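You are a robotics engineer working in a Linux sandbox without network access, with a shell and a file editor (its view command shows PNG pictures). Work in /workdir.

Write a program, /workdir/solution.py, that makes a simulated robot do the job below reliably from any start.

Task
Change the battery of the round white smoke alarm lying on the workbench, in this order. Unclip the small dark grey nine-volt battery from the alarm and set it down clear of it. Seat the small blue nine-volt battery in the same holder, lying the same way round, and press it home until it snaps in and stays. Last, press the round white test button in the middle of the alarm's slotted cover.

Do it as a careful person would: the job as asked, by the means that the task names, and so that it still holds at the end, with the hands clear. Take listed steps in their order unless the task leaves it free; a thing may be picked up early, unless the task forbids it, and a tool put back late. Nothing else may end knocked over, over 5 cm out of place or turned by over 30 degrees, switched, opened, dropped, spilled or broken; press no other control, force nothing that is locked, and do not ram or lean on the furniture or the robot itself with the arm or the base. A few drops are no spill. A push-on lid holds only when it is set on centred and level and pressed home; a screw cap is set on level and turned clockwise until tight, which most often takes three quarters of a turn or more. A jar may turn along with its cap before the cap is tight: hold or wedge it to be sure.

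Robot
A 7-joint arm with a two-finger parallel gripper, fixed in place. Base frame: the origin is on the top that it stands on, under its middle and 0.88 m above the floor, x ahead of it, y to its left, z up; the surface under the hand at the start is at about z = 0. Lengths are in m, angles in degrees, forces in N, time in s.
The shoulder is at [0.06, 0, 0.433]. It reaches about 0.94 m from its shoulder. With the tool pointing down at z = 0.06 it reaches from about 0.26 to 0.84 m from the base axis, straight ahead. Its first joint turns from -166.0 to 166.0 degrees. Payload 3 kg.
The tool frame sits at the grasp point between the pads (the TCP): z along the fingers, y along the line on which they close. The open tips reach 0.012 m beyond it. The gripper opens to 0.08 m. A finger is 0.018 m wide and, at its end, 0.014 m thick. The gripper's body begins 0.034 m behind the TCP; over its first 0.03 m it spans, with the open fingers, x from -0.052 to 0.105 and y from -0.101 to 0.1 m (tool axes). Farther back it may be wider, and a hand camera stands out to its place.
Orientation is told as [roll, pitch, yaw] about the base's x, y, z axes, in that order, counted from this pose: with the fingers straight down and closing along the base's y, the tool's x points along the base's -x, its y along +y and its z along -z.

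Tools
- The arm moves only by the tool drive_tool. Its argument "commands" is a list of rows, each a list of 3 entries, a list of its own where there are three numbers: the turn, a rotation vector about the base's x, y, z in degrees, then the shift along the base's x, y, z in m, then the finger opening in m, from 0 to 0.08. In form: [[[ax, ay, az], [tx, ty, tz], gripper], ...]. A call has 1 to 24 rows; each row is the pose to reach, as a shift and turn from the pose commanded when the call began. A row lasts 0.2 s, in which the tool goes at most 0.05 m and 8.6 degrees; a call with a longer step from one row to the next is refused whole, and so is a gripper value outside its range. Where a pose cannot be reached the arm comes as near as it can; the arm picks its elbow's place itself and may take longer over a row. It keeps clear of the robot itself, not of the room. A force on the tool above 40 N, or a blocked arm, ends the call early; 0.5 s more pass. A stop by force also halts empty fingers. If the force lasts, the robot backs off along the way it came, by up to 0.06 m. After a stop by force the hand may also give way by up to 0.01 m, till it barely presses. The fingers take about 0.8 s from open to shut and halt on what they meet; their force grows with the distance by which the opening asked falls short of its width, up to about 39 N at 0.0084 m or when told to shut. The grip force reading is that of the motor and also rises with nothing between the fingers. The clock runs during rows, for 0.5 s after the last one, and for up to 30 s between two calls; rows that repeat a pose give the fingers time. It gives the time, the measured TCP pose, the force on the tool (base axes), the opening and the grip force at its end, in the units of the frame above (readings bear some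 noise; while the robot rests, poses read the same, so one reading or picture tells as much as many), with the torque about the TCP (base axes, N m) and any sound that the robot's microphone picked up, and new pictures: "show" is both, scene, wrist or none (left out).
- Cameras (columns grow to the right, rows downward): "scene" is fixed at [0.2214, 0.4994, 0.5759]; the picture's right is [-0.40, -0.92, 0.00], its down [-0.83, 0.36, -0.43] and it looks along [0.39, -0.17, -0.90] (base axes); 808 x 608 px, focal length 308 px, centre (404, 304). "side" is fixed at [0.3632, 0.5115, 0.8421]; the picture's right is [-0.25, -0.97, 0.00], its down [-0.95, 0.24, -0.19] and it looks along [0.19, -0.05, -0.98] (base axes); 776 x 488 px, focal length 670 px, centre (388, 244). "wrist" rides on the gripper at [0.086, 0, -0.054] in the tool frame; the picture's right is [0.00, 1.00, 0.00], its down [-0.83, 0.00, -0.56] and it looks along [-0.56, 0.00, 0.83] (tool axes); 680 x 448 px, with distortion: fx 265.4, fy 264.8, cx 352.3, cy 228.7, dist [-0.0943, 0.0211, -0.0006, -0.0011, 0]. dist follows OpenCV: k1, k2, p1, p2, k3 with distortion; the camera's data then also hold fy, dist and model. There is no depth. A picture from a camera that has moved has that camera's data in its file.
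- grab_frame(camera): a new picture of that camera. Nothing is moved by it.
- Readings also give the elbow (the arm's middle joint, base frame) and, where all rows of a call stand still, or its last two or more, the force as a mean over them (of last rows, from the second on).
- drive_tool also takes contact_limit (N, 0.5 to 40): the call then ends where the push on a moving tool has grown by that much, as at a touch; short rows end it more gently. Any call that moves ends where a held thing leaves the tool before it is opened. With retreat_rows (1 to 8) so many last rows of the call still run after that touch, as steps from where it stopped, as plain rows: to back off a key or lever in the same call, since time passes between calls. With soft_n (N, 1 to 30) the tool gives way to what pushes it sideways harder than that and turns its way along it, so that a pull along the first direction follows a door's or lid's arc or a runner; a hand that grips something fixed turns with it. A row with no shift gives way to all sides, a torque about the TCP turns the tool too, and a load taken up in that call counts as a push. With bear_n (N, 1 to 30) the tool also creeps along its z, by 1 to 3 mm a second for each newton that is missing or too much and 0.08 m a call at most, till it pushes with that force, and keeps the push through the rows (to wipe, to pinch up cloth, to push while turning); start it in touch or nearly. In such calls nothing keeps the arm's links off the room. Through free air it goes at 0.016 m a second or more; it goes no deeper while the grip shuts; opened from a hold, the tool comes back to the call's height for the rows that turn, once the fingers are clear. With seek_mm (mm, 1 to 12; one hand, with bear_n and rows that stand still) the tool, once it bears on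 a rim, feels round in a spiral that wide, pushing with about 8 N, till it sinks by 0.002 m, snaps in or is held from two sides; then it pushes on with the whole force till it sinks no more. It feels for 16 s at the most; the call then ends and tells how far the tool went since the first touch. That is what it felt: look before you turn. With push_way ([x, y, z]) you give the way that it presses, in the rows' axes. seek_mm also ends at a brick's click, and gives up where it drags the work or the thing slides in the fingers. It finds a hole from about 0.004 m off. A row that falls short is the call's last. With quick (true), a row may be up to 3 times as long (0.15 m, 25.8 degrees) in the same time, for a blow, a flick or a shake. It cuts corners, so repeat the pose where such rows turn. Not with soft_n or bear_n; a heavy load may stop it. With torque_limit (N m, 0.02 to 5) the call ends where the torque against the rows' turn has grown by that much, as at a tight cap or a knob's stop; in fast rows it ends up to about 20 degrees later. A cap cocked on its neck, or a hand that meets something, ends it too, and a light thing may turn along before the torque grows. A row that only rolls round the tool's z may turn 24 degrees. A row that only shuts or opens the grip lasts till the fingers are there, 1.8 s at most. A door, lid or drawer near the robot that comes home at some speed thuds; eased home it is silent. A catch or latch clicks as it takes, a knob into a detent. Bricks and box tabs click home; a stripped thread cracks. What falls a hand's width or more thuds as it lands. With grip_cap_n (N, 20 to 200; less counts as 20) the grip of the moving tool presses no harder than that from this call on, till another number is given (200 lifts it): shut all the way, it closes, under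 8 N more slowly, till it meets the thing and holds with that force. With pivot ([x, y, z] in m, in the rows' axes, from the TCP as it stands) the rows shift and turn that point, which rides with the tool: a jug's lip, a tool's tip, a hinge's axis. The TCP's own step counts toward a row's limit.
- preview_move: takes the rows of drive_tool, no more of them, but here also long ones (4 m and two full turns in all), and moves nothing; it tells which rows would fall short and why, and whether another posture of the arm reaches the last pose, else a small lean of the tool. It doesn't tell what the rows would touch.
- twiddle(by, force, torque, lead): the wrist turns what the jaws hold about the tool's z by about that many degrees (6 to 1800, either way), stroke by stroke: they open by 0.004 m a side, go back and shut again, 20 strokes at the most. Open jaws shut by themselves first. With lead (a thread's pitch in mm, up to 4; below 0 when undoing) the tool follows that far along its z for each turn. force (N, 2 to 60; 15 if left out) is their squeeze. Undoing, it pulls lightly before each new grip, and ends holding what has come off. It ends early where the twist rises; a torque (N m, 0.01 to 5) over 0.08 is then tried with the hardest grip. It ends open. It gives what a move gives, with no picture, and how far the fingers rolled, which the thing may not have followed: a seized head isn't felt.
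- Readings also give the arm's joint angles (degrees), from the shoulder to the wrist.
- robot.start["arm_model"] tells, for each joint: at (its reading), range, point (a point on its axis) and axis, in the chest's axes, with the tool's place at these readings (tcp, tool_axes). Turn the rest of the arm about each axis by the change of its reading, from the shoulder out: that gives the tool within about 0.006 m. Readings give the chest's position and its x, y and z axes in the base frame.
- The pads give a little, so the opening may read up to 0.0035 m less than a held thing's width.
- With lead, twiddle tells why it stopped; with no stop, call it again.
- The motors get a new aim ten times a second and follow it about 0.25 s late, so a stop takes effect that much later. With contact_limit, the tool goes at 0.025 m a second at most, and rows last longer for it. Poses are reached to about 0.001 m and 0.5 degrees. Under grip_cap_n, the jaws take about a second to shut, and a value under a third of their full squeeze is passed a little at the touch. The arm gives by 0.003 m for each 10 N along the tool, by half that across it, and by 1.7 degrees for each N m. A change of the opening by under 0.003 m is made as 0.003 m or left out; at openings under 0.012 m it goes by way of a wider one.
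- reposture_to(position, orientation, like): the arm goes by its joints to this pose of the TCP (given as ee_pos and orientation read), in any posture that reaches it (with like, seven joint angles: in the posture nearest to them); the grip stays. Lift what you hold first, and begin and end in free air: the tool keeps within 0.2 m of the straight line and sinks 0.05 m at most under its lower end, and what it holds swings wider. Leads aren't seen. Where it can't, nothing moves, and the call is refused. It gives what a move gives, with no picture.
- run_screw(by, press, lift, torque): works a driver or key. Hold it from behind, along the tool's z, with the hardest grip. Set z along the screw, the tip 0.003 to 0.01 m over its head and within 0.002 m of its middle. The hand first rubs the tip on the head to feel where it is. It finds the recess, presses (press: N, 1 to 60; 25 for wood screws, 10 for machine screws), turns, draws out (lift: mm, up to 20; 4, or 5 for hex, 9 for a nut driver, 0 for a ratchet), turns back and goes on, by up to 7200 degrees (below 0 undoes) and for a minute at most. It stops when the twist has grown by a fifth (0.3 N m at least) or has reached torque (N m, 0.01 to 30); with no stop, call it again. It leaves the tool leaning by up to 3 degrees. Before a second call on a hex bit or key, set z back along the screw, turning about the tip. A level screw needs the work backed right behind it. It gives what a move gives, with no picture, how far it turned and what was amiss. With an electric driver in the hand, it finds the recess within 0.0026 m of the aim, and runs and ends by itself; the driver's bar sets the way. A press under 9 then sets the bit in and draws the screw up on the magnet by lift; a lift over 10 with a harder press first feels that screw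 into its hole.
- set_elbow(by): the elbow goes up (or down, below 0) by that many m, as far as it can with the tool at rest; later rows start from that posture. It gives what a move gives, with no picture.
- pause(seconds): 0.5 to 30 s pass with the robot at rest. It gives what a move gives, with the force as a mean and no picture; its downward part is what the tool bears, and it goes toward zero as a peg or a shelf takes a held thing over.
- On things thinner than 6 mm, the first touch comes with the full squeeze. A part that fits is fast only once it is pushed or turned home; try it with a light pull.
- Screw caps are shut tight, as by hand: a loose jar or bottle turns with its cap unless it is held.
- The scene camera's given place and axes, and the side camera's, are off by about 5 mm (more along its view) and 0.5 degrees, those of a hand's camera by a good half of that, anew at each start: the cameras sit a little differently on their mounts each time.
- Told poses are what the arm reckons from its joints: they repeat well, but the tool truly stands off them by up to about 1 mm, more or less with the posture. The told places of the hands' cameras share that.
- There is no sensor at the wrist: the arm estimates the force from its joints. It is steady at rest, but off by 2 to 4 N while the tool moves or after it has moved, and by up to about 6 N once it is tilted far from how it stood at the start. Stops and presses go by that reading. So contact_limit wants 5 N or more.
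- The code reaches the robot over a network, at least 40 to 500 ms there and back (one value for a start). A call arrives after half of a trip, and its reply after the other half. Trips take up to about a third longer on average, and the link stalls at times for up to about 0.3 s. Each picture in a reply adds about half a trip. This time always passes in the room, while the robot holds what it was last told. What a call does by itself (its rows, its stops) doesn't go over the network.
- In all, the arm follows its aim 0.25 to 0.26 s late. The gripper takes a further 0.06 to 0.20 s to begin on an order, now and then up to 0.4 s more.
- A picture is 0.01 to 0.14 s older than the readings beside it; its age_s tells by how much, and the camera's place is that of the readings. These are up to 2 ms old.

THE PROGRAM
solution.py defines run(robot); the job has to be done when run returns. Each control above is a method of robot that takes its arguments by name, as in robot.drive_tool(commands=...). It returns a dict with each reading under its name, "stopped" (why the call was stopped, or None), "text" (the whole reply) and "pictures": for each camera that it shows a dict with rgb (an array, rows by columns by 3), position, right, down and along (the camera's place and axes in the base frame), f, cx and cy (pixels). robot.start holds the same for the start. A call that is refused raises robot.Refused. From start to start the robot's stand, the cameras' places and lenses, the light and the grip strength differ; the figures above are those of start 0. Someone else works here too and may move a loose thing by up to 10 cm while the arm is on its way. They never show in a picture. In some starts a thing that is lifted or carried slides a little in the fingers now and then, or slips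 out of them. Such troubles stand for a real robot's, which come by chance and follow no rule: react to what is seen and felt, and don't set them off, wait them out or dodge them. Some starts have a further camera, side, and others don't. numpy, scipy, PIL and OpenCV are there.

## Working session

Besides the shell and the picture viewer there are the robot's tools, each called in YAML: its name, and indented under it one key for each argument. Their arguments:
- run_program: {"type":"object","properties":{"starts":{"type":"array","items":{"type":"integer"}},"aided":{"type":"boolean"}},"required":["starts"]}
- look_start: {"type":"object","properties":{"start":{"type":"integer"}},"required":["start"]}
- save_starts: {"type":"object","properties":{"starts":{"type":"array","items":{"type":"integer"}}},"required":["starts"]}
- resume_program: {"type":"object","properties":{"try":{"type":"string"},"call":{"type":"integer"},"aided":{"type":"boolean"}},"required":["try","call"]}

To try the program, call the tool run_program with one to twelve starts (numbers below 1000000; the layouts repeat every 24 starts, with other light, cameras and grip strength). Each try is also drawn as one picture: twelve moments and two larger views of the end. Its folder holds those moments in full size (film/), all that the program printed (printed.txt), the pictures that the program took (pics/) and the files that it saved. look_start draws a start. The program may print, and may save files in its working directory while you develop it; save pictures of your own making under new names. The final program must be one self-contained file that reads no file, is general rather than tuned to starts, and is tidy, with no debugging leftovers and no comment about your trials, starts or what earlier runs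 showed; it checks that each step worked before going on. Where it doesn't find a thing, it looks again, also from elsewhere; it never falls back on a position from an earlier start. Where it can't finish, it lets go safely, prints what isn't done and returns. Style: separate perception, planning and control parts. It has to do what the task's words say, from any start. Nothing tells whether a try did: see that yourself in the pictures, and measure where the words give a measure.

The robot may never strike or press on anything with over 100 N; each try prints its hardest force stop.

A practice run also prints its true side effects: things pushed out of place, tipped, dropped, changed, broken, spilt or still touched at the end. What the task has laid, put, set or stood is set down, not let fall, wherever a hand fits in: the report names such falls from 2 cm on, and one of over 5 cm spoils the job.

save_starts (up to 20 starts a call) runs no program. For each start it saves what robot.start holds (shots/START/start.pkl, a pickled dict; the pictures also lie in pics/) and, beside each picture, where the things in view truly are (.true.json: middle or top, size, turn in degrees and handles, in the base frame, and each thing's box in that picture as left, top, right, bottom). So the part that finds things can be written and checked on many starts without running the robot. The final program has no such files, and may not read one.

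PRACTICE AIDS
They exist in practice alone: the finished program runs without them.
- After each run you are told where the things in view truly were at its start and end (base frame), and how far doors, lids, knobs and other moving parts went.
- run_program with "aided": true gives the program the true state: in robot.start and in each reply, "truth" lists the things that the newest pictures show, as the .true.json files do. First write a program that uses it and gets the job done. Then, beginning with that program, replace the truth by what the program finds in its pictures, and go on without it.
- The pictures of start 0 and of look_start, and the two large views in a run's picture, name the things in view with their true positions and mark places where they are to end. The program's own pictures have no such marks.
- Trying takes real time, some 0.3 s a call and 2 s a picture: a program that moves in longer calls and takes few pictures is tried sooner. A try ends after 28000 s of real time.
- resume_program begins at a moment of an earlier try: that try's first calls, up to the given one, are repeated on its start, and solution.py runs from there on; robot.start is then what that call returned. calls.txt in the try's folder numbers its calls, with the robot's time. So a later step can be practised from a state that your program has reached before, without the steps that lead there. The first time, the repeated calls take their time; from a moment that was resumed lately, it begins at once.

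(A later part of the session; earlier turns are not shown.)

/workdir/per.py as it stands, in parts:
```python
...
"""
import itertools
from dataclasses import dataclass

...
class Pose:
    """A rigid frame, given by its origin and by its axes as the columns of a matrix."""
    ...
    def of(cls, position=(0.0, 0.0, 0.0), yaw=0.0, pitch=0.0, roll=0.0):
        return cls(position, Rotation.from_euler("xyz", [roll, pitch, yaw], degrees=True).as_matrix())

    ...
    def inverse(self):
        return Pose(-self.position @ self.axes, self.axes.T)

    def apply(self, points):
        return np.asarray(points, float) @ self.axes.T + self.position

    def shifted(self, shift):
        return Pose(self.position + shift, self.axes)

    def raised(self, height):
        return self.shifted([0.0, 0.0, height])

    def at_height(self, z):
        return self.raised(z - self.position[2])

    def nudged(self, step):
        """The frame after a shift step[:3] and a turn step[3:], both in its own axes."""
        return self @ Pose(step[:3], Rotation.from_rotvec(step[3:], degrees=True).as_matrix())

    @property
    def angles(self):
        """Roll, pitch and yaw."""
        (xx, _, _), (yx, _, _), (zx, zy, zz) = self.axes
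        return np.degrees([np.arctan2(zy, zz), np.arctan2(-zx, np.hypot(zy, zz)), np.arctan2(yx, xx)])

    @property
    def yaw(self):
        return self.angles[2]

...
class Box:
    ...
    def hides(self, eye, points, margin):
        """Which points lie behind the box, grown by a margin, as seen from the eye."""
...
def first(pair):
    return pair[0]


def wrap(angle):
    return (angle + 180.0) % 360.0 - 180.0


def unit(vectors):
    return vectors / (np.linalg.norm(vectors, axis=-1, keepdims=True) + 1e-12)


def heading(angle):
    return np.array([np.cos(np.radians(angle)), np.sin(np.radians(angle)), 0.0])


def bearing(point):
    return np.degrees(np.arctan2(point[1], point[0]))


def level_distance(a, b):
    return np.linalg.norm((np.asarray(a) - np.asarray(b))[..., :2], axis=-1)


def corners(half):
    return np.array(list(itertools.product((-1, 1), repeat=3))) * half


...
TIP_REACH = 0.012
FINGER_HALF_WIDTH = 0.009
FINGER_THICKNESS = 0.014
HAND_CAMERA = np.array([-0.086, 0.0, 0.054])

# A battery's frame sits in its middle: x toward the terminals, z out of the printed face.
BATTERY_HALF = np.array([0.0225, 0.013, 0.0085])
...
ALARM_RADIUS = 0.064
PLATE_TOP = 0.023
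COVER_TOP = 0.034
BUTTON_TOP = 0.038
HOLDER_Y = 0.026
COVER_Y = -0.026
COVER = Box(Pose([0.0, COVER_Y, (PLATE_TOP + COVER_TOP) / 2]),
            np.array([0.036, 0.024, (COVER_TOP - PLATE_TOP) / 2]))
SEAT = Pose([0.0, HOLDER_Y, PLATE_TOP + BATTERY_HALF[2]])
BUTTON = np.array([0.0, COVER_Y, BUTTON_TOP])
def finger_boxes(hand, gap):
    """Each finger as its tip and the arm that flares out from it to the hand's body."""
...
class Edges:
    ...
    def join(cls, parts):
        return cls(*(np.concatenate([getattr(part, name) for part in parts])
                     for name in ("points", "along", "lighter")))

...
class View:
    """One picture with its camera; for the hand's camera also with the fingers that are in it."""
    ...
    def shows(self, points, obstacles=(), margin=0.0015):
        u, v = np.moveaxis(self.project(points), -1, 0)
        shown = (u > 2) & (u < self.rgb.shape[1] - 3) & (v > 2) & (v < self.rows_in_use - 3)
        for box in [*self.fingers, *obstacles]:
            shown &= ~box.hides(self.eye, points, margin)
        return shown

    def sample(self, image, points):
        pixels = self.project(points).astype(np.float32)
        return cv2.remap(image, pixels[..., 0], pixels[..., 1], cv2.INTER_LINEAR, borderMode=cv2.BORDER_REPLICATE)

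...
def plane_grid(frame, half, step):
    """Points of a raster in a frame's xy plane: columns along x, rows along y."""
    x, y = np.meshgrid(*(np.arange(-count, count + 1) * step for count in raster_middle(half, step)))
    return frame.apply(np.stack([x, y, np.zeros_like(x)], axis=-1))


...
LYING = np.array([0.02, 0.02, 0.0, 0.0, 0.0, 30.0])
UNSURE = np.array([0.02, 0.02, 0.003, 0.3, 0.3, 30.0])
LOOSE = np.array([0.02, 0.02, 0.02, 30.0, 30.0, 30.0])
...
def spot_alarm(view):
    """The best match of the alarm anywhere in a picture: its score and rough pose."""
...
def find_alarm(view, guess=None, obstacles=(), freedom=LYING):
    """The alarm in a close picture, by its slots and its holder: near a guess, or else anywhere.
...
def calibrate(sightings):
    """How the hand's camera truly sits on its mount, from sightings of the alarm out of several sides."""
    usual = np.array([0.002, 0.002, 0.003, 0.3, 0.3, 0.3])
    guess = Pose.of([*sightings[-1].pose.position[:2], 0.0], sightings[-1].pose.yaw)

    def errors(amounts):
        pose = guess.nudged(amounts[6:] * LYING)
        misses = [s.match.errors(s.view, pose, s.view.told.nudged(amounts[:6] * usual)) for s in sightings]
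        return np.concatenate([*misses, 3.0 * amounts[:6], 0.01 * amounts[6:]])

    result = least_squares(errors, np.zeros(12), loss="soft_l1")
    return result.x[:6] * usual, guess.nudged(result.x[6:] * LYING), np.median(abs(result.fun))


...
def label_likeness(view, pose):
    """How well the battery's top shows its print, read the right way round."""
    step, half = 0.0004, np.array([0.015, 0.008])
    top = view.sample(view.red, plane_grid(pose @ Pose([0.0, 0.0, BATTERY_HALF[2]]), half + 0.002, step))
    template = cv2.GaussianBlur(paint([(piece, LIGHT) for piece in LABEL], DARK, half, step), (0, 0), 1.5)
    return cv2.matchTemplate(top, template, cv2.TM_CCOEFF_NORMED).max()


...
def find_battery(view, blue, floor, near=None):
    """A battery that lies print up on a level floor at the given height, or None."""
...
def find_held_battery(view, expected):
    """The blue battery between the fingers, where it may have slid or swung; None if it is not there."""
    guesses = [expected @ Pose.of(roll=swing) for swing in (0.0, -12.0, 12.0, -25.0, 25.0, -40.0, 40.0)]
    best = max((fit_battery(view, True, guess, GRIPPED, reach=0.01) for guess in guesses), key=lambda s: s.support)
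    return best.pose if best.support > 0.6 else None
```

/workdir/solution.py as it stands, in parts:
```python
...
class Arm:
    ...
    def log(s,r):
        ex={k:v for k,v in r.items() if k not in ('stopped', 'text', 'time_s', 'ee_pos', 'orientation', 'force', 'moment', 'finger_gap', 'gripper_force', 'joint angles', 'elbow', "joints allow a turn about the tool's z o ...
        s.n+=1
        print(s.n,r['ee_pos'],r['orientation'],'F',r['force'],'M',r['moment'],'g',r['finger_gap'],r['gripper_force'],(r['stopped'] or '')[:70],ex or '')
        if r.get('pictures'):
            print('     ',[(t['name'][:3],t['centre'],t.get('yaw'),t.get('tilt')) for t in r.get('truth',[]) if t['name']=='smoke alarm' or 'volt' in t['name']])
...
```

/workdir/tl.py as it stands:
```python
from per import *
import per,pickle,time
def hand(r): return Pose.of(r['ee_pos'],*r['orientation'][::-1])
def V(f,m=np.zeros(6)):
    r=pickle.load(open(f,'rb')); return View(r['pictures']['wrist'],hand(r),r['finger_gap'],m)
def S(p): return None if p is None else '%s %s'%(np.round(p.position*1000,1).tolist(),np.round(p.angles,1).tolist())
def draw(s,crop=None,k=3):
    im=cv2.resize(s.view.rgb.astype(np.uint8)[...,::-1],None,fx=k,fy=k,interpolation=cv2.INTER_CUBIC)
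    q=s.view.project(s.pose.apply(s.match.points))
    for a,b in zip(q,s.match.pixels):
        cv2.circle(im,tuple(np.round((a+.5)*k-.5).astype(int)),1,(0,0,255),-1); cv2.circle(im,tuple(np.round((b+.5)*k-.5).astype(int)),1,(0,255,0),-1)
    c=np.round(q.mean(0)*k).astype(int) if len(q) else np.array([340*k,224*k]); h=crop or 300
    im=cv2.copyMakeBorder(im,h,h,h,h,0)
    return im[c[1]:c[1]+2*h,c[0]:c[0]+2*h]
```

View /workdir/v/m.png

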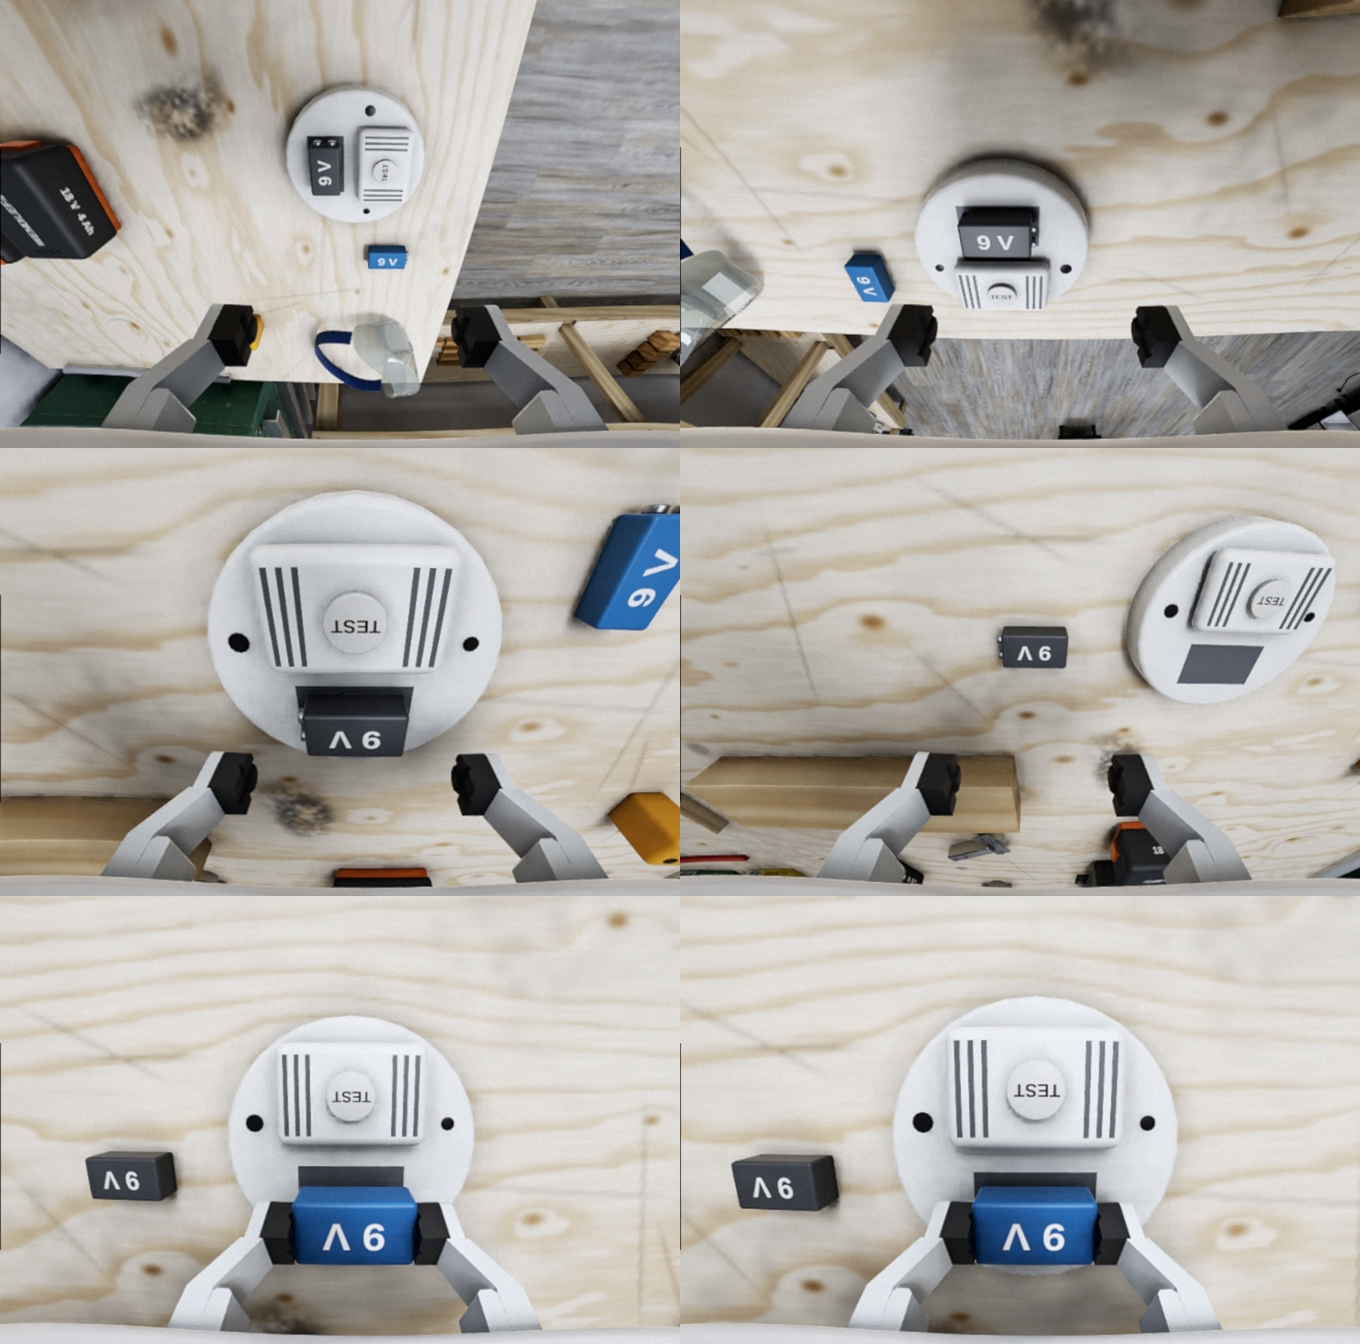

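```bash
cd /workdir && cat > src/3_planning.py <<'E'
# ======================================================================================
# Planning
# ======================================================================================

SHOULDER = np.array([0.06, 0.0, 0.433])
ARM_SPAN = 0.709
SWING_MIDDLE, SWING_LIMIT = 45.0, 157.0
TURN_PER_ROW = 8.0
SAFE_HEIGHT, SURVEY_HEIGHT, HOP_HEIGHT = 0.29, 0.18, 0.1
FINGER_PLAY = 0.008
TIP_CLEARANCE = 0.0025
LEANS = (0.0, 10.0, -10.0, 16.0, 20.0, 24.0, 28.0, 32.0)


def azimuth(place):
    return bearing(place - SHOULDER)


def stretch(hand):
    """How far the arm's wrist lies from its shoulder with the hand in this pose."""
    up = hand.axes[:, 2]
    way = SHOULDER - hand.apply([0.0, 0.0, 0.207])
    return np.linalg.norm(way - 0.088 * unit(way - (way @ up) * up))


def swing(hand):
    """How far the arm's last joint stands from the middle of its range."""
    return wrap(hand.yaw - azimuth(hand.position) - SWING_MIDDLE)


def reachable(hand):
    return stretch(hand) < ARM_SPAN and abs(swing(hand)) < SWING_LIMIT


def drawn_into_reach(hand):
    """The pose, brought as much nearer to the robot as the arm needs."""
    inward = -0.005 * heading(azimuth(hand.position))
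    while stretch(hand) > ARM_SPAN and level_distance(hand.position, SHOULDER) > 0.3:
        hand = hand.shifted(inward)
    return hand


def viewpoint(place, height, turn=0.0):
    """A pose of the hand above a place; without a turn, its camera looks away from the robot."""
    return drawn_into_reach(Pose.of([*place[:2], height], azimuth(place) + turn))


def lookouts():
    return [viewpoint(SHOULDER + distance * heading(angle), SAFE_HEIGHT)
            for distance in (0.55, 0.35) for angle in (30.0, 65.0, 0.0, -35.0, -70.0)]


def path(start, goal, pace):
    """Poses along a straight line, a row apart, turning the way that the last joint allows."""
    shift, turn = goal.position - start.position, wrap(goal.angles - start.angles)
    turn[2] = swing(goal) - swing(start) + wrap(azimuth(goal.position) - azimuth(start.position))
    count = max(1, math.ceil(np.linalg.norm(shift) / pace), math.ceil(np.linalg.norm(turn) / TURN_PER_ROW))
    return [Pose.of(start.position + part * shift, *(start.angles + part * turn)[::-1])
            for part in np.arange(1, count + 1) / count]


def relief(points, alarm, batteries=(), margin=0.003):
    """The height of the bench, the alarm or a battery under each point."""
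    height = np.where(level_distance(points, alarm.position) < ALARM_RADIUS + margin, PLATE_TOP, 0.0)
    height[level_distance(points, alarm.apply(BUTTON)) < BUTTON_RADIUS + margin] = BUTTON_TOP
    for box in [Box(alarm @ COVER.pose, COVER.half)] + [Box(battery, BATTERY_HALF) for battery in batteries]:
        top = box.pose.apply(corners(box.half))[:, 2].max()
        over = box.hides(np.array([*box.pose.position[:2], 10.0]), points * [1.0, 1.0, 0.0], margin)
        height[over] = np.maximum(height[over], top)
    return height


def fits(hand, gap, alarm, batteries=()):
    """Whether the hand can come straight down into this pose."""
    lattice = np.array(list(itertools.product((-1.0, -0.5, 0.0, 0.5, 1.0), repeat=3)))
    fingers = np.concatenate([box.pose.apply(lattice * box.half) for box in finger_boxes(hand, gap)])
    body = plane_grid(hand @ HAND_UNDERSIDE, HAND_HALF, 0.005).reshape(-1, 3)
    return (reachable(hand) and (fingers[:, 2] > relief(fingers, alarm, batteries) + 0.001).all()
            and (body[:, 2] > relief(body, alarm, batteries) + 0.006).all())


@dataclass
class Grip:
    """Where the hand takes a battery, and how wide the battery is between the pads."""
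    hand: Pose
    width: float

    @property
    def opening(self):
        return self.width + 2 * FINGER_PLAY


def grips(battery, by_ends):
    """The ways to take a battery by its ends or by its sides, the most upright first."""
    lowest = battery.apply(corners(BATTERY_HALF))[:, 2].min()
    for lean, turn in itertools.product(LEANS, (90.0, -90.0) if by_ends else (0.0, 180.0)):
        hand = Pose.of(battery.position, battery.yaw + turn, lean)
        up = hand.axes[:, 2]
        height = lowest + TIP_CLEARANCE + TIP_REACH * up[2] + FINGER_HALF_WIDTH * np.linalg.norm(up[:2])
        width = 2 * abs(battery.axes.T @ hand.axes[:, 1]) @ BATTERY_HALF
        yield Grip(hand.shifted(up * (height - battery.position[2]) / up[2]), width)


def plan_grip(battery, goal, alarm, others, by_ends=True):
    """A grip with which the battery can both be taken and be put at its goal, or None."""
    for grip in grips(battery, by_ends):
        if all(fits(hand, grip.opening, alarm, others) for hand in (grip.hand, goal @ battery.inverse() @ grip.hand)):
            return grip
    return None


def claw_pose(alarm):
    """The hand over the holder, closing along it, with its camera on the side of the cover."""
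    return alarm @ Pose.of([0.0, HOLDER_Y, PLATE_TOP + TIP_REACH], 90.0)


def rocked(hand, angle):
    """The hand after it has rocked toward its camera's side over the edge of its fingertips."""
    edge = Pose([-FINGER_HALF_WIDTH, 0.0, -TIP_REACH])
    return hand @ edge @ Pose.of(pitch=-angle) @ edge.inverse()


def free_spot(views, alarm, others):
    """The barest place on the bench beside the alarm, on a line from the holder that misses the cover."""
    step = 0.005
    grid = plane_grid(alarm, 0.28, step)
    mess = np.min([clutter(view, grid, alarm) for view in views], axis=0)
    spots = []
    for angle, distance in itertools.product(range(0, 181, 10), (0.14, 0.16)):
        spot = alarm.apply(distance * heading(angle))
        spot[2] = BATTERY_HALF[2]
        apart = level_distance(grid, spot)
        cost = mess[apart < 0.055].mean() + 0.5 * mess[apart < 0.11].mean() + stretch(Pose(spot))
        cost += sum(10.0 * max(0.0, 0.15 - level_distance(spot, other.position)) for other in others)
        spots.append((cost, spot))
    return [spot for _, spot in sorted(spots, key=first)]
E
cat > src/4_control.py <<'E'
# ======================================================================================
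# Control
# ======================================================================================

OPEN, SHUT = 0.08, 0.0
FAST, STEADY, SLOW, CREEP = 0.04, 0.02, 0.006, 0.002
ROWS_PER_CALL = 20
TOUCH, BUMP = 5.0, 8.0


class Trouble(Exception):
    """Something that keeps a step from being done."""


class Arm:
    """The robot's arm, gripper, microphone and cameras."""

    def __init__(self, robot):
        self.robot = robot
        self.reading = robot.start
        self.opening = robot.start["finger_gap"]
        self.mount = np.zeros(6)
        self.sounds = []

    @property
    def pose(self):
        return Pose.of(self.reading["ee_pos"], *self.reading["orientation"][::-1])

    @property
    def gap(self):
        return self.reading["finger_gap"]

    @property
    def push(self):
        return self.reading["force"][2]

    @property
    def holding(self):
        return self.opening == SHUT and self.gap > 0.01

    def drive(self, start, poses, **options):
        """One call whose rows lead from the start through the poses; True if it ran to its end."""
        rows = [[Rotation.from_matrix(pose.axes @ start.axes.T).as_rotvec(degrees=True).tolist(),
                 (pose.position - start.position).tolist(), float(self.opening)] for pose in poses]
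        self.reading = self.robot.drive_tool(commands=rows, **options)
        self.sounds += re.findall(r"\w+", str(self.reading.get("heard", "")))
        return not self.reading["stopped"]

    def move(self, goal, pace=FAST, **options):
        """Go in a straight line; True unless something stopped the hand on the way."""
        poses = [self.pose] + path(self.pose, goal, pace)
        return all(self.drive(poses[i], poses[i + 1:i + 1 + ROWS_PER_CALL], **options)
                   for i in range(0, len(poses) - 1, ROWS_PER_CALL))

    def settle(self, goal, pace=STEADY):
        """Go to a pose in free air and take out what is left of the error."""
        arrived = self.move(goal, pace)
        if arrived and np.linalg.norm(self.pose.position - goal.position) > 0.0006:
            arrived = self.move(goal, pace)
        return arrived

    def rise(self, height, pace=STEADY):
        return self.pose.position[2] > height - 0.002 or self.move(self.pose.at_height(height), pace)

    def hop(self, goal, height=HOP_HEIGHT):
        """Go up, across and down to a pose; higher if it is far off."""
        if level_distance(goal.position, self.pose.position) > 0.25:
            height = SAFE_HEIGHT
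        if level_distance(goal.position, self.pose.position) > 0.02 or abs(wrap(goal.yaw - self.pose.yaw)) > 10.0:
            height = max(height, goal.position[2], self.pose.position[2])
            if not (self.rise(height, FAST) and self.move(drawn_into_reach(goal.at_height(height)))):
                raise Trouble("the hand met something on its way")
        if np.linalg.norm(goal.position - self.pose.position) > 0.002 and not self.move(goal, STEADY):
            raise Trouble("the hand met something on its way")

    def touch(self, depth):
        """Go down by so much at the most; True if the hand met something."""
        return not self.move(self.pose.raised(-depth), CREEP, contact_limit=TOUCH)

    def fingers(self, opening):
        if opening != self.opening:
            self.opening = opening
            self.drive(self.pose, [self.pose] * 2)

    def wait(self, rows):
        self.drive(self.pose, [self.pose] * rows)

    def look(self):
        self.drive(self.pose, [self.pose], show="wrist")
        return View(self.reading["pictures"]["wrist"], self.pose, self.gap, self.mount)

    def look_around(self):
        """The pictures of all the cameras that the robot has."""
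        views = [self.look()]
        for name in self.robot.start["pictures"]:
            if name != "wrist":
                views.append(View(self.robot.grab_frame(camera=name)["pictures"][name]))
        return views
E
cat > src/5_job.py <<'E'
# ======================================================================================
# The job
# ======================================================================================

OLD, NEW = False, True
TRIES = 5
CARRY_GAP = 0.012
SEAT_SLACK, SEAT_SKEW = 0.002, 4.0
SNAP_FORCE, BUTTON_FORCE = 33.0, 6.0


class Job:
    """The steps of the job, and what is known of where things lie."""

    def __init__(self, robot):
        self.arm = Arm(robot)
        self.alarm = None
        self.seat = SEAT
        self.batteries = {}
        self.bench_views = []

    # Looking

    def look_from(self, hand):
        self.arm.hop(hand)
        return self.arm.look()

    def search_alarm(self):
        """Follow up what the cameras show, from one lookout after the other, until the alarm is under the hand."""
        for lookout in [self.arm.pose] + lookouts():
            self.arm.hop(lookout, SAFE_HEIGHT)
            for score, lead in sorted(map(spot_alarm, self.arm.look_around()), key=first, reverse=True):
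                if score < 0.3:
                    break
                self.arm.hop(viewpoint(lead.position, SAFE_HEIGHT), SAFE_HEIGHT)
                score, lead = spot_alarm(self.arm.look())
                print("lead", score)
                if score < 0.5:
                    continue
                sighting = find_alarm(self.look_from(viewpoint(lead.position, SURVEY_HEIGHT)), freedom=UNSURE)
                if sighting:
                    self.alarm = sighting.pose.laid_flat()
                    return sighting
        raise Trouble("the alarm is not to be seen")

    def survey(self):
        """Find the alarm and view it from several sides, which also tells how the hand's camera sits."""
        for _ in range(TRIES):
            sightings = [self.search_alarm()]
            for turn, height in ((90.0, 0.14), (0.0, 0.09), (-90.0, 0.14)):
                view = self.look_from(viewpoint(self.alarm.position, height, turn))
                sightings.append(find_alarm(view, self.alarm, freedom=UNSURE))
            if all(sightings):
                mount, alarm, error = calibrate(sightings)
                print("calibrated", np.round(mount * [1e3, 1e3, 1e3, 1, 1, 1], 2), error)
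                if error < 0.6:
                    break
        else:
            raise Trouble("the alarm's place cannot be measured")
        self.arm.mount, self.alarm = mount, alarm
        self.bench_views = [sighting.view.mounted(mount) for sighting in sightings]
        self.seat = max((SEAT, SEAT @ Pose.of(yaw=180.0)),
                        key=lambda seat: sum(label_likeness(view, alarm @ seat) for view in self.bench_views))
        self.batteries[NEW] = next(filter(None, (find_battery(view, NEW, 0.0) for view in self.bench_views)), None)

    def hover(self, above):
        """Bring the hand to the pose that a function gives for the alarm, as it is seen from there."""
        for _ in range(TRIES):
            goal = above(self.alarm)
            view = self.look_from(drawn_into_reach(goal))
            sighting = find_alarm(view, self.alarm) or find_alarm(view)
            if sighting:
                self.alarm = sighting.pose
                if level_distance(above(self.alarm).position, goal.position) < 0.008:
                    return view
            else:
                self.search_alarm()
        raise Trouble("the alarm cannot be made out from close by")

    def search_battery(self, kind):
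        """Look for a loose battery where it was last, then all round the alarm."""
        last = self.batteries.get(kind)
        places = [last.position] * bool(last) + [self.alarm.position]
        places += [self.alarm.apply(0.16 * heading(angle)) for angle in range(0, 360, 90)]
        for place, turn in itertools.product(places, (90.0, 0.0, -90.0)):
            view = self.look_from(viewpoint(place, 0.14, turn))
            self.batteries[kind] = find_battery(view, kind, 0.0) or find_battery(view, kind, PLATE_TOP)
            if self.batteries[kind]:
                return
        raise Trouble("a battery is not to be seen")

    def others(self, kind):
        return [pose for other, pose in self.batteries.items() if other != kind and pose]

    # Handling

    def take(self, kind, goal_for):
        """Grip a loose battery so that it can be put at its goal; give its pose in the hand."""
        arm = self.arm
        for _ in range(2 * TRIES):
            if not self.batteries.get(kind):
                self.search_battery(kind)
            battery = self.batteries[kind]
            grip = plan_grip(battery, goal_for(), self.alarm, self.others(kind))
            if not grip:
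                raise Trouble("no grip")
            arm.fingers(grip.opening)
            view = self.look_from(grip.hand.raised(0.045))
            floor = battery.position[2] - BATTERY_HALF[2]
            seen = find_battery(view, kind, floor, battery.position) or find_battery(view, kind, floor)
            if not seen:
                self.search_battery(kind)
                continue
            self.batteries[kind] = seen
            if level_distance(seen.position, battery.position) > 0.004 or abs(wrap(seen.yaw - battery.yaw)) > 5.0:
                continue
            hand = seen @ battery.inverse() @ grip.hand
            arm.settle(hand.raised(0.022))
            if arm.move(hand, SLOW, contact_limit=BUMP):
                arm.fingers(SHUT)
                if abs(arm.gap - grip.width) < 0.004:
                    return grip.hand.inverse() @ battery
                arm.fingers(grip.opening)
            arm.move(arm.pose.raised(0.045), STEADY)
        raise Trouble("a battery cannot be gripped")

    def let_go(self):
        self.arm.fingers(min(OPEN, self.arm.gap + 2 * FINGER_PLAY) if self.arm.holding else 0.06)
        self.arm.move(self.arm.pose.raised(0.035), STEADY)

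    def set_down(self, held, goal):
        """Carry the battery low over the alarm to a place on the bench; False if it left the hand before."""
        arm, hand = self.arm, goal @ held.inverse()
        arm.move(hand.at_height(arm.pose.position[2]), STEADY)
        if arm.holding:
            arm.move(hand.raised(0.008), STEADY)
        arrived = arm.holding and arm.touch(0.014) and arm.holding
        self.let_go()
        return arrived

    def unclip(self):
        """Lever the old battery out of its clip; True if it is then in the hand, and the alarm on the bench."""
        arm = self.arm
        arm.fingers(0.058)
        self.hover(lambda alarm: claw_pose(alarm).raised(0.035))
        claw = claw_pose(self.alarm)
        arm.settle(claw.raised(0.022))
        if not arm.move(claw.raised(0.006), SLOW, contact_limit=BUMP):
            return False
        arm.fingers(SHUT)
        if abs(arm.gap - 2 * BATTERY_HALF[0]) > 0.004:
            return False
        arm.fingers(0.049)
        arm.touch(0.011)
        arm.fingers(SHUT)
        upright = arm.pose
        arm.sounds.clear()
        arm.move(upright.raised(-0.004), CREEP)
        for angle in range(0, 18, 3):
            if "pop" in arm.sounds or arm.push > 30.0:
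                break
            if not arm.drive(rocked(upright, angle), [rocked(upright, angle + 3)] * 2):
                break
        arm.move(upright.raised(0.008), SLOW)
        sighting = find_alarm(arm.look(), self.alarm, [Box(arm.pose @ claw.inverse() @ self.alarm @ SEAT, BATTERY_HALF)], LOOSE)
        print("after rocking", arm.sounds, sighting and (sighting.pose.apply(SEAT.position) - SEAT.position * [0, 0, 1], sighting.pose.tilt))
        if sighting and sighting.pose.apply(SEAT.position)[2] < SEAT.position[2] + 0.003:
            self.alarm = sighting.pose.laid_flat()
            return arm.holding
        arm.touch(0.01)
        return False

    def remove_old(self):
        spot = free_spot(self.bench_views, self.alarm, self.others(OLD))[0]
        for _ in range(TRIES):
            if self.unclip():
                break
            self.let_go()
        else:
            raise Trouble("the old battery does not come out of its clip")
        held = claw_pose(Pose()).inverse() @ self.seat
        goal = Pose.of(spot, (self.alarm @ self.seat).yaw)
        self.arm.rise(PLATE_TOP + TIP_REACH + CARRY_GAP)
        for _ in range(TRIES):
            arrived = self.set_down(held, goal)
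            self.batteries[OLD] = find_battery(self.arm.look(), OLD, 0.0, goal.position)
            if arrived and self.batteries[OLD]:
                return
            held = self.take(OLD, lambda: goal)
            self.arm.rise(PLATE_TOP + TIP_REACH + CARRY_GAP)
        raise Trouble("the old battery is not set down")

    def lay_in_holder(self, held):
        """Bring the new battery over the holder, aim by sight and lay it there; False if it left the hand."""
        arm = self.arm
        hand = self.alarm @ self.seat @ held.inverse()
        if level_distance(arm.pose.position, hand.position) > 0.012 or abs(wrap(hand.yaw - arm.pose.yaw)) > 20.0:
            height = hand.position[2] + BUTTON_TOP - PLATE_TOP + 0.007
            midway = drawn_into_reach(Pose.of([*hand.position[:2], height], arm.pose.yaw))
            for goal in (arm.pose.at_height(height), midway, Pose.of(midway.position, hand.yaw), hand.at_height(height)):
                arm.move(goal, STEADY)
                if not arm.holding:
                    return False
        for height in (0.012, 0.005):
            arm.settle((self.alarm @ self.seat @ held.inverse()).raised(height))
            view = arm.look()
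            if not arm.holding:
                return False
            battery = find_held_battery(view, arm.pose @ held)
            print("held", battery and (arm.pose.inverse() @ battery).position - held.position, battery and battery.angles)
            battery = battery or arm.pose @ held
            sighting = find_alarm(view, self.alarm, [Box(battery, BATTERY_HALF)]) or find_alarm(view)
            if not sighting:
                raise Trouble("alarm lost")
            self.alarm, held = sighting.pose, arm.pose.inverse() @ battery
        arm.settle((self.alarm @ self.seat @ held.inverse()).raised(0.004))
        return arm.touch(0.01) and arm.holding

    def press(self, spot, sound, most):
        """Press on a spot with the shut fingers, harder and harder until the sound comes."""
        arm = self.arm
        hand = Pose.of(spot, claw_pose(self.alarm).yaw).raised(TIP_REACH)
        arm.fingers(SHUT)
        arm.settle(hand.raised(0.006))
        arm.sounds.clear()
        rest = arm.push
        arm.touch(0.011)
        for _ in range(12):
            if sound in arm.sounds or arm.push - rest > most:
                break
            arm.drive(arm.pose, [hand.at_height(arm.pose.position[2] - 0.002)] * 2)
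        return sound in arm.sounds

    def seat_new(self):
        arm = self.arm
        for _ in range(TRIES):
            self.lay_in_holder(self.take(NEW, lambda: self.alarm @ self.seat))
            self.let_go()
            view = self.hover(lambda alarm: claw_pose(alarm).raised(0.04))
            seat = self.alarm @ self.seat
            battery = self.batteries[NEW] = find_battery(view, NEW, PLATE_TOP + 0.001, seat.position)
            if not battery:
                continue
            off = seat.inverse() @ battery
            print("laid", off.position, off.angles)
            if np.linalg.norm(off.position[:2]) > SEAT_SLACK or abs(off.yaw) > SEAT_SKEW:
                continue
            snapped = self.press(battery.apply([0.0, 0.0, BATTERY_HALF[2]]), "snap", SNAP_FORCE)
            arm.move(arm.pose.raised(0.035), SLOW)
            if snapped:
                return
        raise Trouble("the new battery does not snap in")

    def test_alarm(self):
        arm = self.arm
        for _ in range(TRIES):
            self.hover(lambda alarm: claw_pose(alarm).raised(0.04))
            arm.move(Pose(self.alarm.apply(BUTTON), arm.pose.axes).at_height(arm.pose.position[2]), STEADY)
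            clicked = self.press(self.alarm.apply(BUTTON), "click", BUTTON_FORCE)
            arm.drive(arm.pose, [arm.pose.raised(-0.002)] * 6)
            arm.move(arm.pose.raised(0.03), SLOW)
            if clicked:
                return
        raise Trouble("the test button does not click")

    def withdraw(self):
        self.arm.rise(SURVEY_HEIGHT)
        self.arm.fingers(OPEN)


def run(robot):
    job = Job(robot)
    steps = [("finding the alarm", job.survey), ("taking the old battery out", job.remove_old),
             ("seating the new battery", job.seat_new), ("pressing the test button", job.test_alarm)]
    try:
        while steps:
            steps[0][1]()
            steps.pop(0)
    except (Trouble, robot.Refused) as trouble:
        print(f"Stopped because {trouble}. Not done: {', '.join(name for name, _ in steps)}.")
    job.withdraw()
E
python - <<'E'
p='src/1_geometry.py'; s=open(p).read()
s=s.replace("import itertools\n","import copy\nimport itertools\nimport math\nimport re\n")
s=s.replace('''    def nudged(self, step):''','''    def laid_flat(self):
        return Pose.of([*self.position[:2], 0.0], self.yaw)

    def nudged(self, step):''')
s=s.replace("HAND_CAMERA = np.array([-0.086, 0.0, 0.054])\n","HAND_UNDERSIDE, HAND_HALF = Pose([-0.0265, 0.0, 0.034]), (0.08, 0.1)\n")
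s=s.replace("BUTTON_TOP = 0.038\n","BUTTON_TOP, BUTTON_RADIUS = 0.038, 0.011\n")
open(p,'w').write(s)
p='src/2_perception.py'; s=open(p).read()
s=s.replace('''    @property
    def eye(self):''','''    def mounted(self, mount):
        view = copy.copy(self)
        view.camera = self.told.nudged(mount)
        return view

    @property
    def eye(self):''')
s=s.replace('''    guess = Pose.of([*sightings[-1].pose.position[:2], 0.0], sightings[-1].pose.yaw)

    def errors(amounts):
        pose = guess.nudged(amounts[6:] * LYING)
        misses = [s.match.errors(s.view, pose, s.view.told.nudged(amounts[:6] * usual)) for s in sightings]
        return np.concatenate([*misses, 3.0 * amounts[:6], 0.01 * amounts[6:]])

    result = least_squares(errors, np.zeros(12), loss="soft_l1")
    return result.x[:6] * usual, guess.nudged(result.x[6:] * LYING), np.median(abs(result.fun))
''','''    guess = sightings[-1].pose.laid_flat()

    def misses(amounts):
        pose = guess.nudged(amounts[6:] * LYING)
        return [s.match.errors(s.view, pose, s.view.told.nudged(amounts[:6] * usual)) for s in sightings]

    best = least_squares(lambda a: np.concatenate([*misses(a), 3.0 * a[:6], 0.01 * a[6:]]), np.zeros(12), loss="soft_l1").x
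    return best[:6] * usual, guess.nudged(best[6:] * LYING), max(np.mean(abs(miss)) for miss in misses(best))


def clutter(view, grid, alarm):
    """For each point of a raster, from 0 to 1, how unlike it looks to the bare bench round the alarm."""
    rgb = cv2.GaussianBlur(view.sample(view.rgb, grid), (0, 0), 1.0) + 10.0
    distance, shown = level_distance(grid, alarm.position), view.shows(grid, margin=0.004)
    ring = shown & (distance > ALARM_RADIUS + 0.02) & (distance < ALARM_RADIUS + 0.06)
    shade = np.log(rgb / np.median(rgb[ring], axis=0))
    unlike = np.hypot(shade.mean(axis=-1) / 0.5, (shade[..., 0] - shade[..., 2]) / 0.2)
    return np.where(shown, np.minimum(unlike, 1.0) ** 2, 1.0) * (distance > ALARM_RADIUS)
''')
open(p,'w').write(s)
E
cat > dev.py <<'E'


import pickle as _pickle, time as _time, traceback as _tb
class _Log:
    def __init__(s, r):
        s._r = r; s.start = r.start; s.Refused = r.Refused; s.n = 0
    def __getattr__(s, name):
        f = getattr(s._r, name)
        def call(**k):
            r = f(**k); s.n += 1
            who = '>'.join(x.name for x in _tb.extract_stack()[:-1] if x.name not in ('run', '_run', 'drive', '<genexpr>', '<module>') and x.filename == _tb.extract_stack()[-1].filename)
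            ex = {a: b for a, b in r.items() if a not in ('stopped', 'text', 'time_s', 'ee_pos', 'orientation', 'force', 'moment', 'finger_gap', 'gripper_force', 'joint angles', 'elbow', "joints allow a turn about the tool's z of", 'chest position', 'chest axes', 'truth', 'pictures', 'mean force') and not a.startswith('stop')}
            print('#%d' % s.n, r.get('time_s'), who, r.get('ee_pos'), r.get('orientation'), 'F', r.get('force'), 'g', r.get('finger_gap'), (r.get('stopped') or '')[:90], ex or '')
            if r.get('pictures'):
                _pickle.dump(r, open('r%03d.pkl' % s.n, 'wb'))
                if r.get('truth'): print('      ', [(t['name'][:3], t['centre'], t.get('yaw'), t.get('tilt')) for t in r['truth'] if t['name'] == 'smoke alarm' or 'volt' in t['name']])
            return r
        return call
_run = run
def run(robot):
    np.set_printoptions(precision=4, suppress=True)
    _run(_Log(robot))
E
cat > build.sh <<'E'
#!/bin/bash
cd /workdir
python - "$@" <<'P'
import glob,sys
s='\n\n\n'.join(open(f).read().strip('\n') for f in sorted(glob.glob('src/*.py')))+'\n'
open('per.py','w').write(s)
open('solution.py','w').write(s+''.join(open(f).read() for f in sys.argv[1:]))
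P
E
chmod +x build.sh; ./build.sh dev.py; cat > t6.py <<'E'
from tl import *
vs=[V(f'runs/003_start0/a{i}.pkl') for i in (0,6,1,4)]
al=Pose.of([.537,.5085,0],-135); b=Pose.of([.594,.622,.0085],135)
sp=free_spot(vs,al,[b]); print([np.round(al.inverse().apply(s),3).tolist() for s in sp[:8]])
g=plane_grid(al,0.28,0.005); ms=[clutter(v,g,al) for v in vs]; ms.append(np.min(ms,0))
cv2.imwrite('v/m.png',cv2.resize((np.hstack(ms)*255).astype(np.uint8),None,fx=3,fy=3))
t=time.time(); g=plan_grip(b,al@SEAT,al,[]); print(S(g.hand),g.width,time.time()-t)
print(S(claw_pose(al)),S(rocked(claw_pose(al),6)))
E
python t6.py
```

```text
[[0.16, 0.0, 0.008], [0.158, 0.028, 0.008], [0.14, 0.0, 0.008], [0.138, 0.024, 0.008], [0.15, 0.055, 0.008], [0.132, 0.048, 0.008], [0.139, 0.08, 0.008], [-0.09, 0.107, 0.008]]Traceback (most recent call last):
  File "/workdir/t6.py", line 7, in <module>
    t=time.time(); g=plan_grip(b,al@SEAT,al,[]); print(S(g.hand),g.width,time.time()-t)
                                                         ^^^^^^
AttributeError: 'NoneType' object has no attribute 'hand'
```

View /workdir/v/m.png

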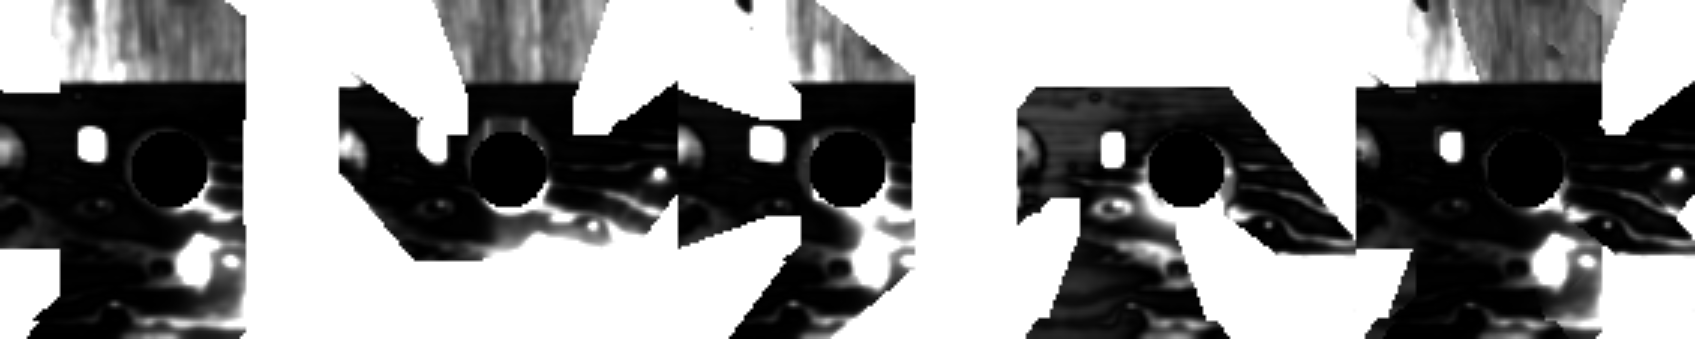

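```bash
cd /workdir && cat > t7.py <<'E'
from tl import *
al=Pose.of([.537,.5085,0],-135); b=Pose.of([.594,.622,.0085],135)
for g in grips(b,True):
    h2=al@SEAT@b.inverse()@g.hand
    o=[]
    for hand in (g.hand,h2):
        lattice = np.array(list(itertools.product((-1.0, -0.5, 0.0, 0.5, 1.0), repeat=3)))
        fingers = np.concatenate([box.pose.apply(lattice * box.half) for box in finger_boxes(hand, g.opening)])
        body = plane_grid(hand @ HAND_UNDERSIDE, HAND_HALF, 0.005).reshape(-1, 3)
        o.append('st %.3f sw %.0f f %.4f b %.4f'%(stretch(hand),swing(hand),(fingers[:,2]-relief(fingers,al)).min(),(body[:,2]-relief(body,al)).min()))
    print(S(g.hand),o)
E
python t7.py
```

```text
[594.0, 622.0, 14.5] [0.0, -0.0, -135.0] ['st 0.762 sw 131 f 0.0025 b 0.0485', 'st 0.637 sw -135 f 0.0025 b 0.0335']
[594.0, 622.0, 14.5] [0.0, -0.0, 45.0] ['st 0.762 sw -49 f 0.0025 b 0.0145', 'st 0.637 sw 45 f 0.0025 b 0.0335']
[593.1, 621.1, 15.9] [-0.0, 10.0, -135.0] ['st 0.733 sw 131 f 0.0025 b 0.0171', 'st 0.639 sw -135 f 0.0025 b 0.0424']
[594.9, 622.9, 15.9] [-0.0, 10.0, 45.0] ['st 0.795 sw -49 f 0.0025 b 0.0313', 'st 0.638 sw 45 f 0.0025 b 0.0251']
[594.9, 622.9, 15.9] [0.0, -10.0, -135.0] ['st 0.795 sw 131 f 0.0025 b 0.0309', 'st 0.638 sw -135 f 0.0025 b 0.0246']
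[593.1, 621.1, 15.9] [0.0, -10.0, 45.0] ['st 0.733 sw -49 f 0.0025 b -0.0071', 'st 0.639 sw 45 f 0.0025 b 0.0428']
[592.4, 620.4, 16.5] [0.0, 16.0, -135.0] ['st 0.718 sw 131 f 0.0025 b 0.0115', 'st 0.641 sw -135 f 0.0025 b 0.0413']
[595.6, 623.6, 16.5] [0.0, 16.0, 45.0] ['st 0.818 sw -49 f 0.0025 b 0.0345', 'st 0.640 sw 45 f 0.0025 b 0.0195']
[591.8, 619.8, 16.9] [0.0, 20.0, -135.0] ['st 0.710 sw 131 f 0.0025 b 0.0075', 'st 0.643 sw -134 f 0.0025 b 0.0408']
[596.2, 624.2, 16.9] [0.0, 20.0, 45.0] ['st 0.833 sw -49 f 0.0025 b 0.0305', 'st 0.643 sw 45 f 0.0025 b 0.0155']
[591.3, 619.3, 17.1] [0.0, 24.0, -135.0] ['st 0.702 sw 131 f 0.0025 b 0.0034', 'st 0.646 sw -134 f 0.0025 b 0.0386']
[596.7, 624.7, 17.1] [0.0, 24.0, 45.0] ['st 0.849 sw -49 f 0.0025 b 0.0264', 'st 0.645 sw 45 f 0.0025 b 0.0135']
[590.7, 618.7, 17.3] [0.0, 28.0, -135.0] ['st 0.697 sw 131 f 0.0025 b -0.0008', 'st 0.649 sw -134 f 0.0025 b 0.0387']
[597.3, 625.3, 17.3] [0.0, 28.0, 45.0] ['st 0.865 sw -49 f 0.0025 b 0.0222', 'st 0.648 sw 45 f 0.0025 b 0.0096']
[590.0, 618.0, 17.4] [-0.0, 32.0, -135.0] ['st 0.692 sw 131 f 0.0025 b -0.0051', 'st 0.653 sw -134 f 0.0025 b 0.0365']
[598.0, 626.0, 17.4] [0.0, 32.0, 45.0] ['st 0.882 sw -49 f 0.0025 b 0.0179', 'st 0.652 sw 45 f 0.0025 b 0.0056']
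```

```bash
cd /workdir && sed -i 's/relief(body, alarm, batteries) + 0.006/relief(body, alarm, batteries) + 0.001/; s/^ARM_SPAN = 0.709/ARM_SPAN = 0.711/' src/3_planning.py && ./build.sh dev.py && python t6.py
```

```text
[[0.16, 0.0, 0.008], [0.158, 0.028, 0.008], [0.14, 0.0, 0.008], [0.138, 0.024, 0.008], [0.15, 0.055, 0.008], [0.132, 0.048, 0.008], [0.139, 0.08, 0.008], [-0.09, 0.107, 0.008]]
[591.8, 619.8, 16.9] [0.0, 20.0, -135.0] 0.045 0.004120588302612305
[555.4, 490.1, 35.0] [0.0, -0.0, -45.0] [554.5, 491.0, 35.9] [0.0, -6.0, -45.0]
```

run_program:
  starts: [0]
  aided: true

```text
start 0: the program ran to its end; ended at 138 s after 84 calls; force stops 0; side effects: none; picture: runs/012_start0/film.png
truly, at the start (base frame, m): smoke alarm middle [0.537, 0.509, 0.017], turned -135.0 degrees; smoke alarm test key middle [0.519, 0.528, 0.036], slid to -0.0 (shut 0.0, open 0.002); old nine volt battery middle [0.556, 0.491, 0.031], turned -135.0 degrees; hanging cleat middle [0.453, 0.141, 0.019], turned -132.0 degrees; new nine volt battery middle [0.594, 0.622, 0.009], turned 135.0 degrees; cup hinge middle [0.629, 0.113, 0.01], turned -105.0 degrees
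truly, at the end (base frame, m): smoke alarm middle [0.532, 0.507, 0.017], turned -136.0 degrees; smoke alarm test key middle [0.514, 0.526, 0.036], slid to -0.0 (shut 0.0, open 0.002); new nine volt battery middle [0.551, 0.489, 0.031], turned -136.0 degrees; old nine volt battery middle [0.437, 0.411, 0.009], turned -137.0 degrees; safety goggles middle [0.749, 0.75, 0.037], turned -115.0 degrees; outlet tester middle [0.834, 0.58, 0.011], turned -135.0 degrees; battery pack middle [0.788, 0.307, 0.031], turned -135.0 degrees; hanging cleat middle [0.453, 0.141, 0.019], turned -132.0 degrees
truly, parts that move: smoke alarm test key slides from 0 (shut) to 2 (open) mm: -0 at the start, -0 to 2 on the way, -0 at the end
, 0.411, 0.009], -137.0, 0)]
laid [-0.0007 -0.0001  0.001 ] [ 0.     -0.     -0.0138]
#65 111.1 seat_new>press>fingers [0.5528, 0.4887, 0.076] [0.1, -0.1, -46.1] F [-1.6, -0.4, -0.5] g 0.0  
#66 112.1 seat_new>press>settle>move [0.5517, 0.4902, 0.0585] [-0.1, 0.3, -46.6] F [-1.5, 0.1, 0.8] g 0.0  
#67 113.1 seat_new>press>settle>move [0.5529, 0.4894, 0.059] [0.1, -0.1, -46.6] F [-1.3, 0.6, 0.9] g 0.0  
#68 115.2 seat_new>press>touch>move [0.5535, 0.4902, 0.0532] [0.1, -0.1, -46.6] F [-2.6, -1.0, -1.1] g 0.0 stopped in row 6: the force on the tool changed by as much as was asked; the commanded pos 
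#69 116.3 seat_new>press [0.5524, 0.4896, 0.0531] [0.3, -0.1, -46.6] F [-1.0, 0.0, 1.5] g 0.0  
#70 117.5 seat_new>press [0.5528, 0.4898, 0.053] [-0.2, 0.1, -46.1] F [-1.7, -1.3, 4.6] g 0.0  
#71 118.7 seat_new>press [0.5531, 0.4899, 0.0529] [0.1, 0.1, -46.6] F [-2.4, -2.7, 8.3] g 0.0  
#72 119.9 seat_new>press [0.5532, 0.4902, 0.0529] [0.0, -0.1, -46.7] F [-3.2, -2.6, 12.3] g 0.0  
#73 121.0 seat_new>press [0.5528, 0.4902, 0.052] [0.1, -0.1, -46.7] F [-1.1, -1.9, 12.4] g 0.0  {'heard': 'snap'}
#74 123.0 seat_new>move [0.5501, 0.4884, 0.078] [-0.4, -0.1, -46.6] F [-1.1, 0.7, -1.3] g 0.0  
#75 124.0 test_alarm>hover>look_from>hop>move [0.5518, 0.4892, 0.0754] [0.1, 0.1, -46.1] F [-1.2, 0.6, -0.4] g 0.0  
#76 125.0 test_alarm>hover>look_from>look [0.5518, 0.489, 0.0755] [0.1, 0.1, -46.1] F [-1.2, 0.7, -0.5] g 0.0  
       [('smo', [0.532, 0.507, 0.017], -136.0, 0), ('new', [0.55, 0.489, 0.031], -136.0, 0), ('old', [0.437, 0.411, 0.009], -137.0, 0)]
#77 126.5 test_alarm>move [0.5137, 0.5252, 0.0749] [0.1, 0.0, -46.3] F [0.6, -0.2, 1.0] g 0.0  
#78 127.5 test_alarm>press>settle>move [0.5138, 0.5261, 0.0565] [0.2, 0.0, -46.7] F [0.4, -0.8, -2.1] g 0.0  
#79 128.5 test_alarm>press>settle>move [0.5137, 0.5257, 0.0552] [-0.3, -0.2, -46.7] F [-0.1, -0.8, -1.8] g 0.0  
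#80 130.6 test_alarm>press>touch>move [0.5141, 0.526, 0.0489] [-0.2, -0.1, -46.7] F [-1.2, -1.6, 0.6] g 0.0 stopped in row 6: the force on the tool changed by as much as was asked; the commanded pos {'heard': 'click'}
#81 132.6 test_alarm [0.514, 0.5255, 0.0484] [-0.2, -0.1, -46.7] F [-1.8, -1.8, 3.2] g 0.0  
#82 134.4 test_alarm>move [0.5132, 0.5252, 0.0763] [-0.3, -0.1, -46.7] F [-1.0, -2.1, -0.9] g 0.0  
#83 136.3 withdraw>rise>move [0.513, 0.5254, 0.1802] [-0.2, -0.1, -46.7] F [0.3, -0.9, -1.0] g 0.0  
#84 138.3 withdraw>fingers [0.5131, 0.5254, 0.1799] [-0.3, -0.1, -46.7] F [0.3, -1.0, -1.0] g 0.0798
```

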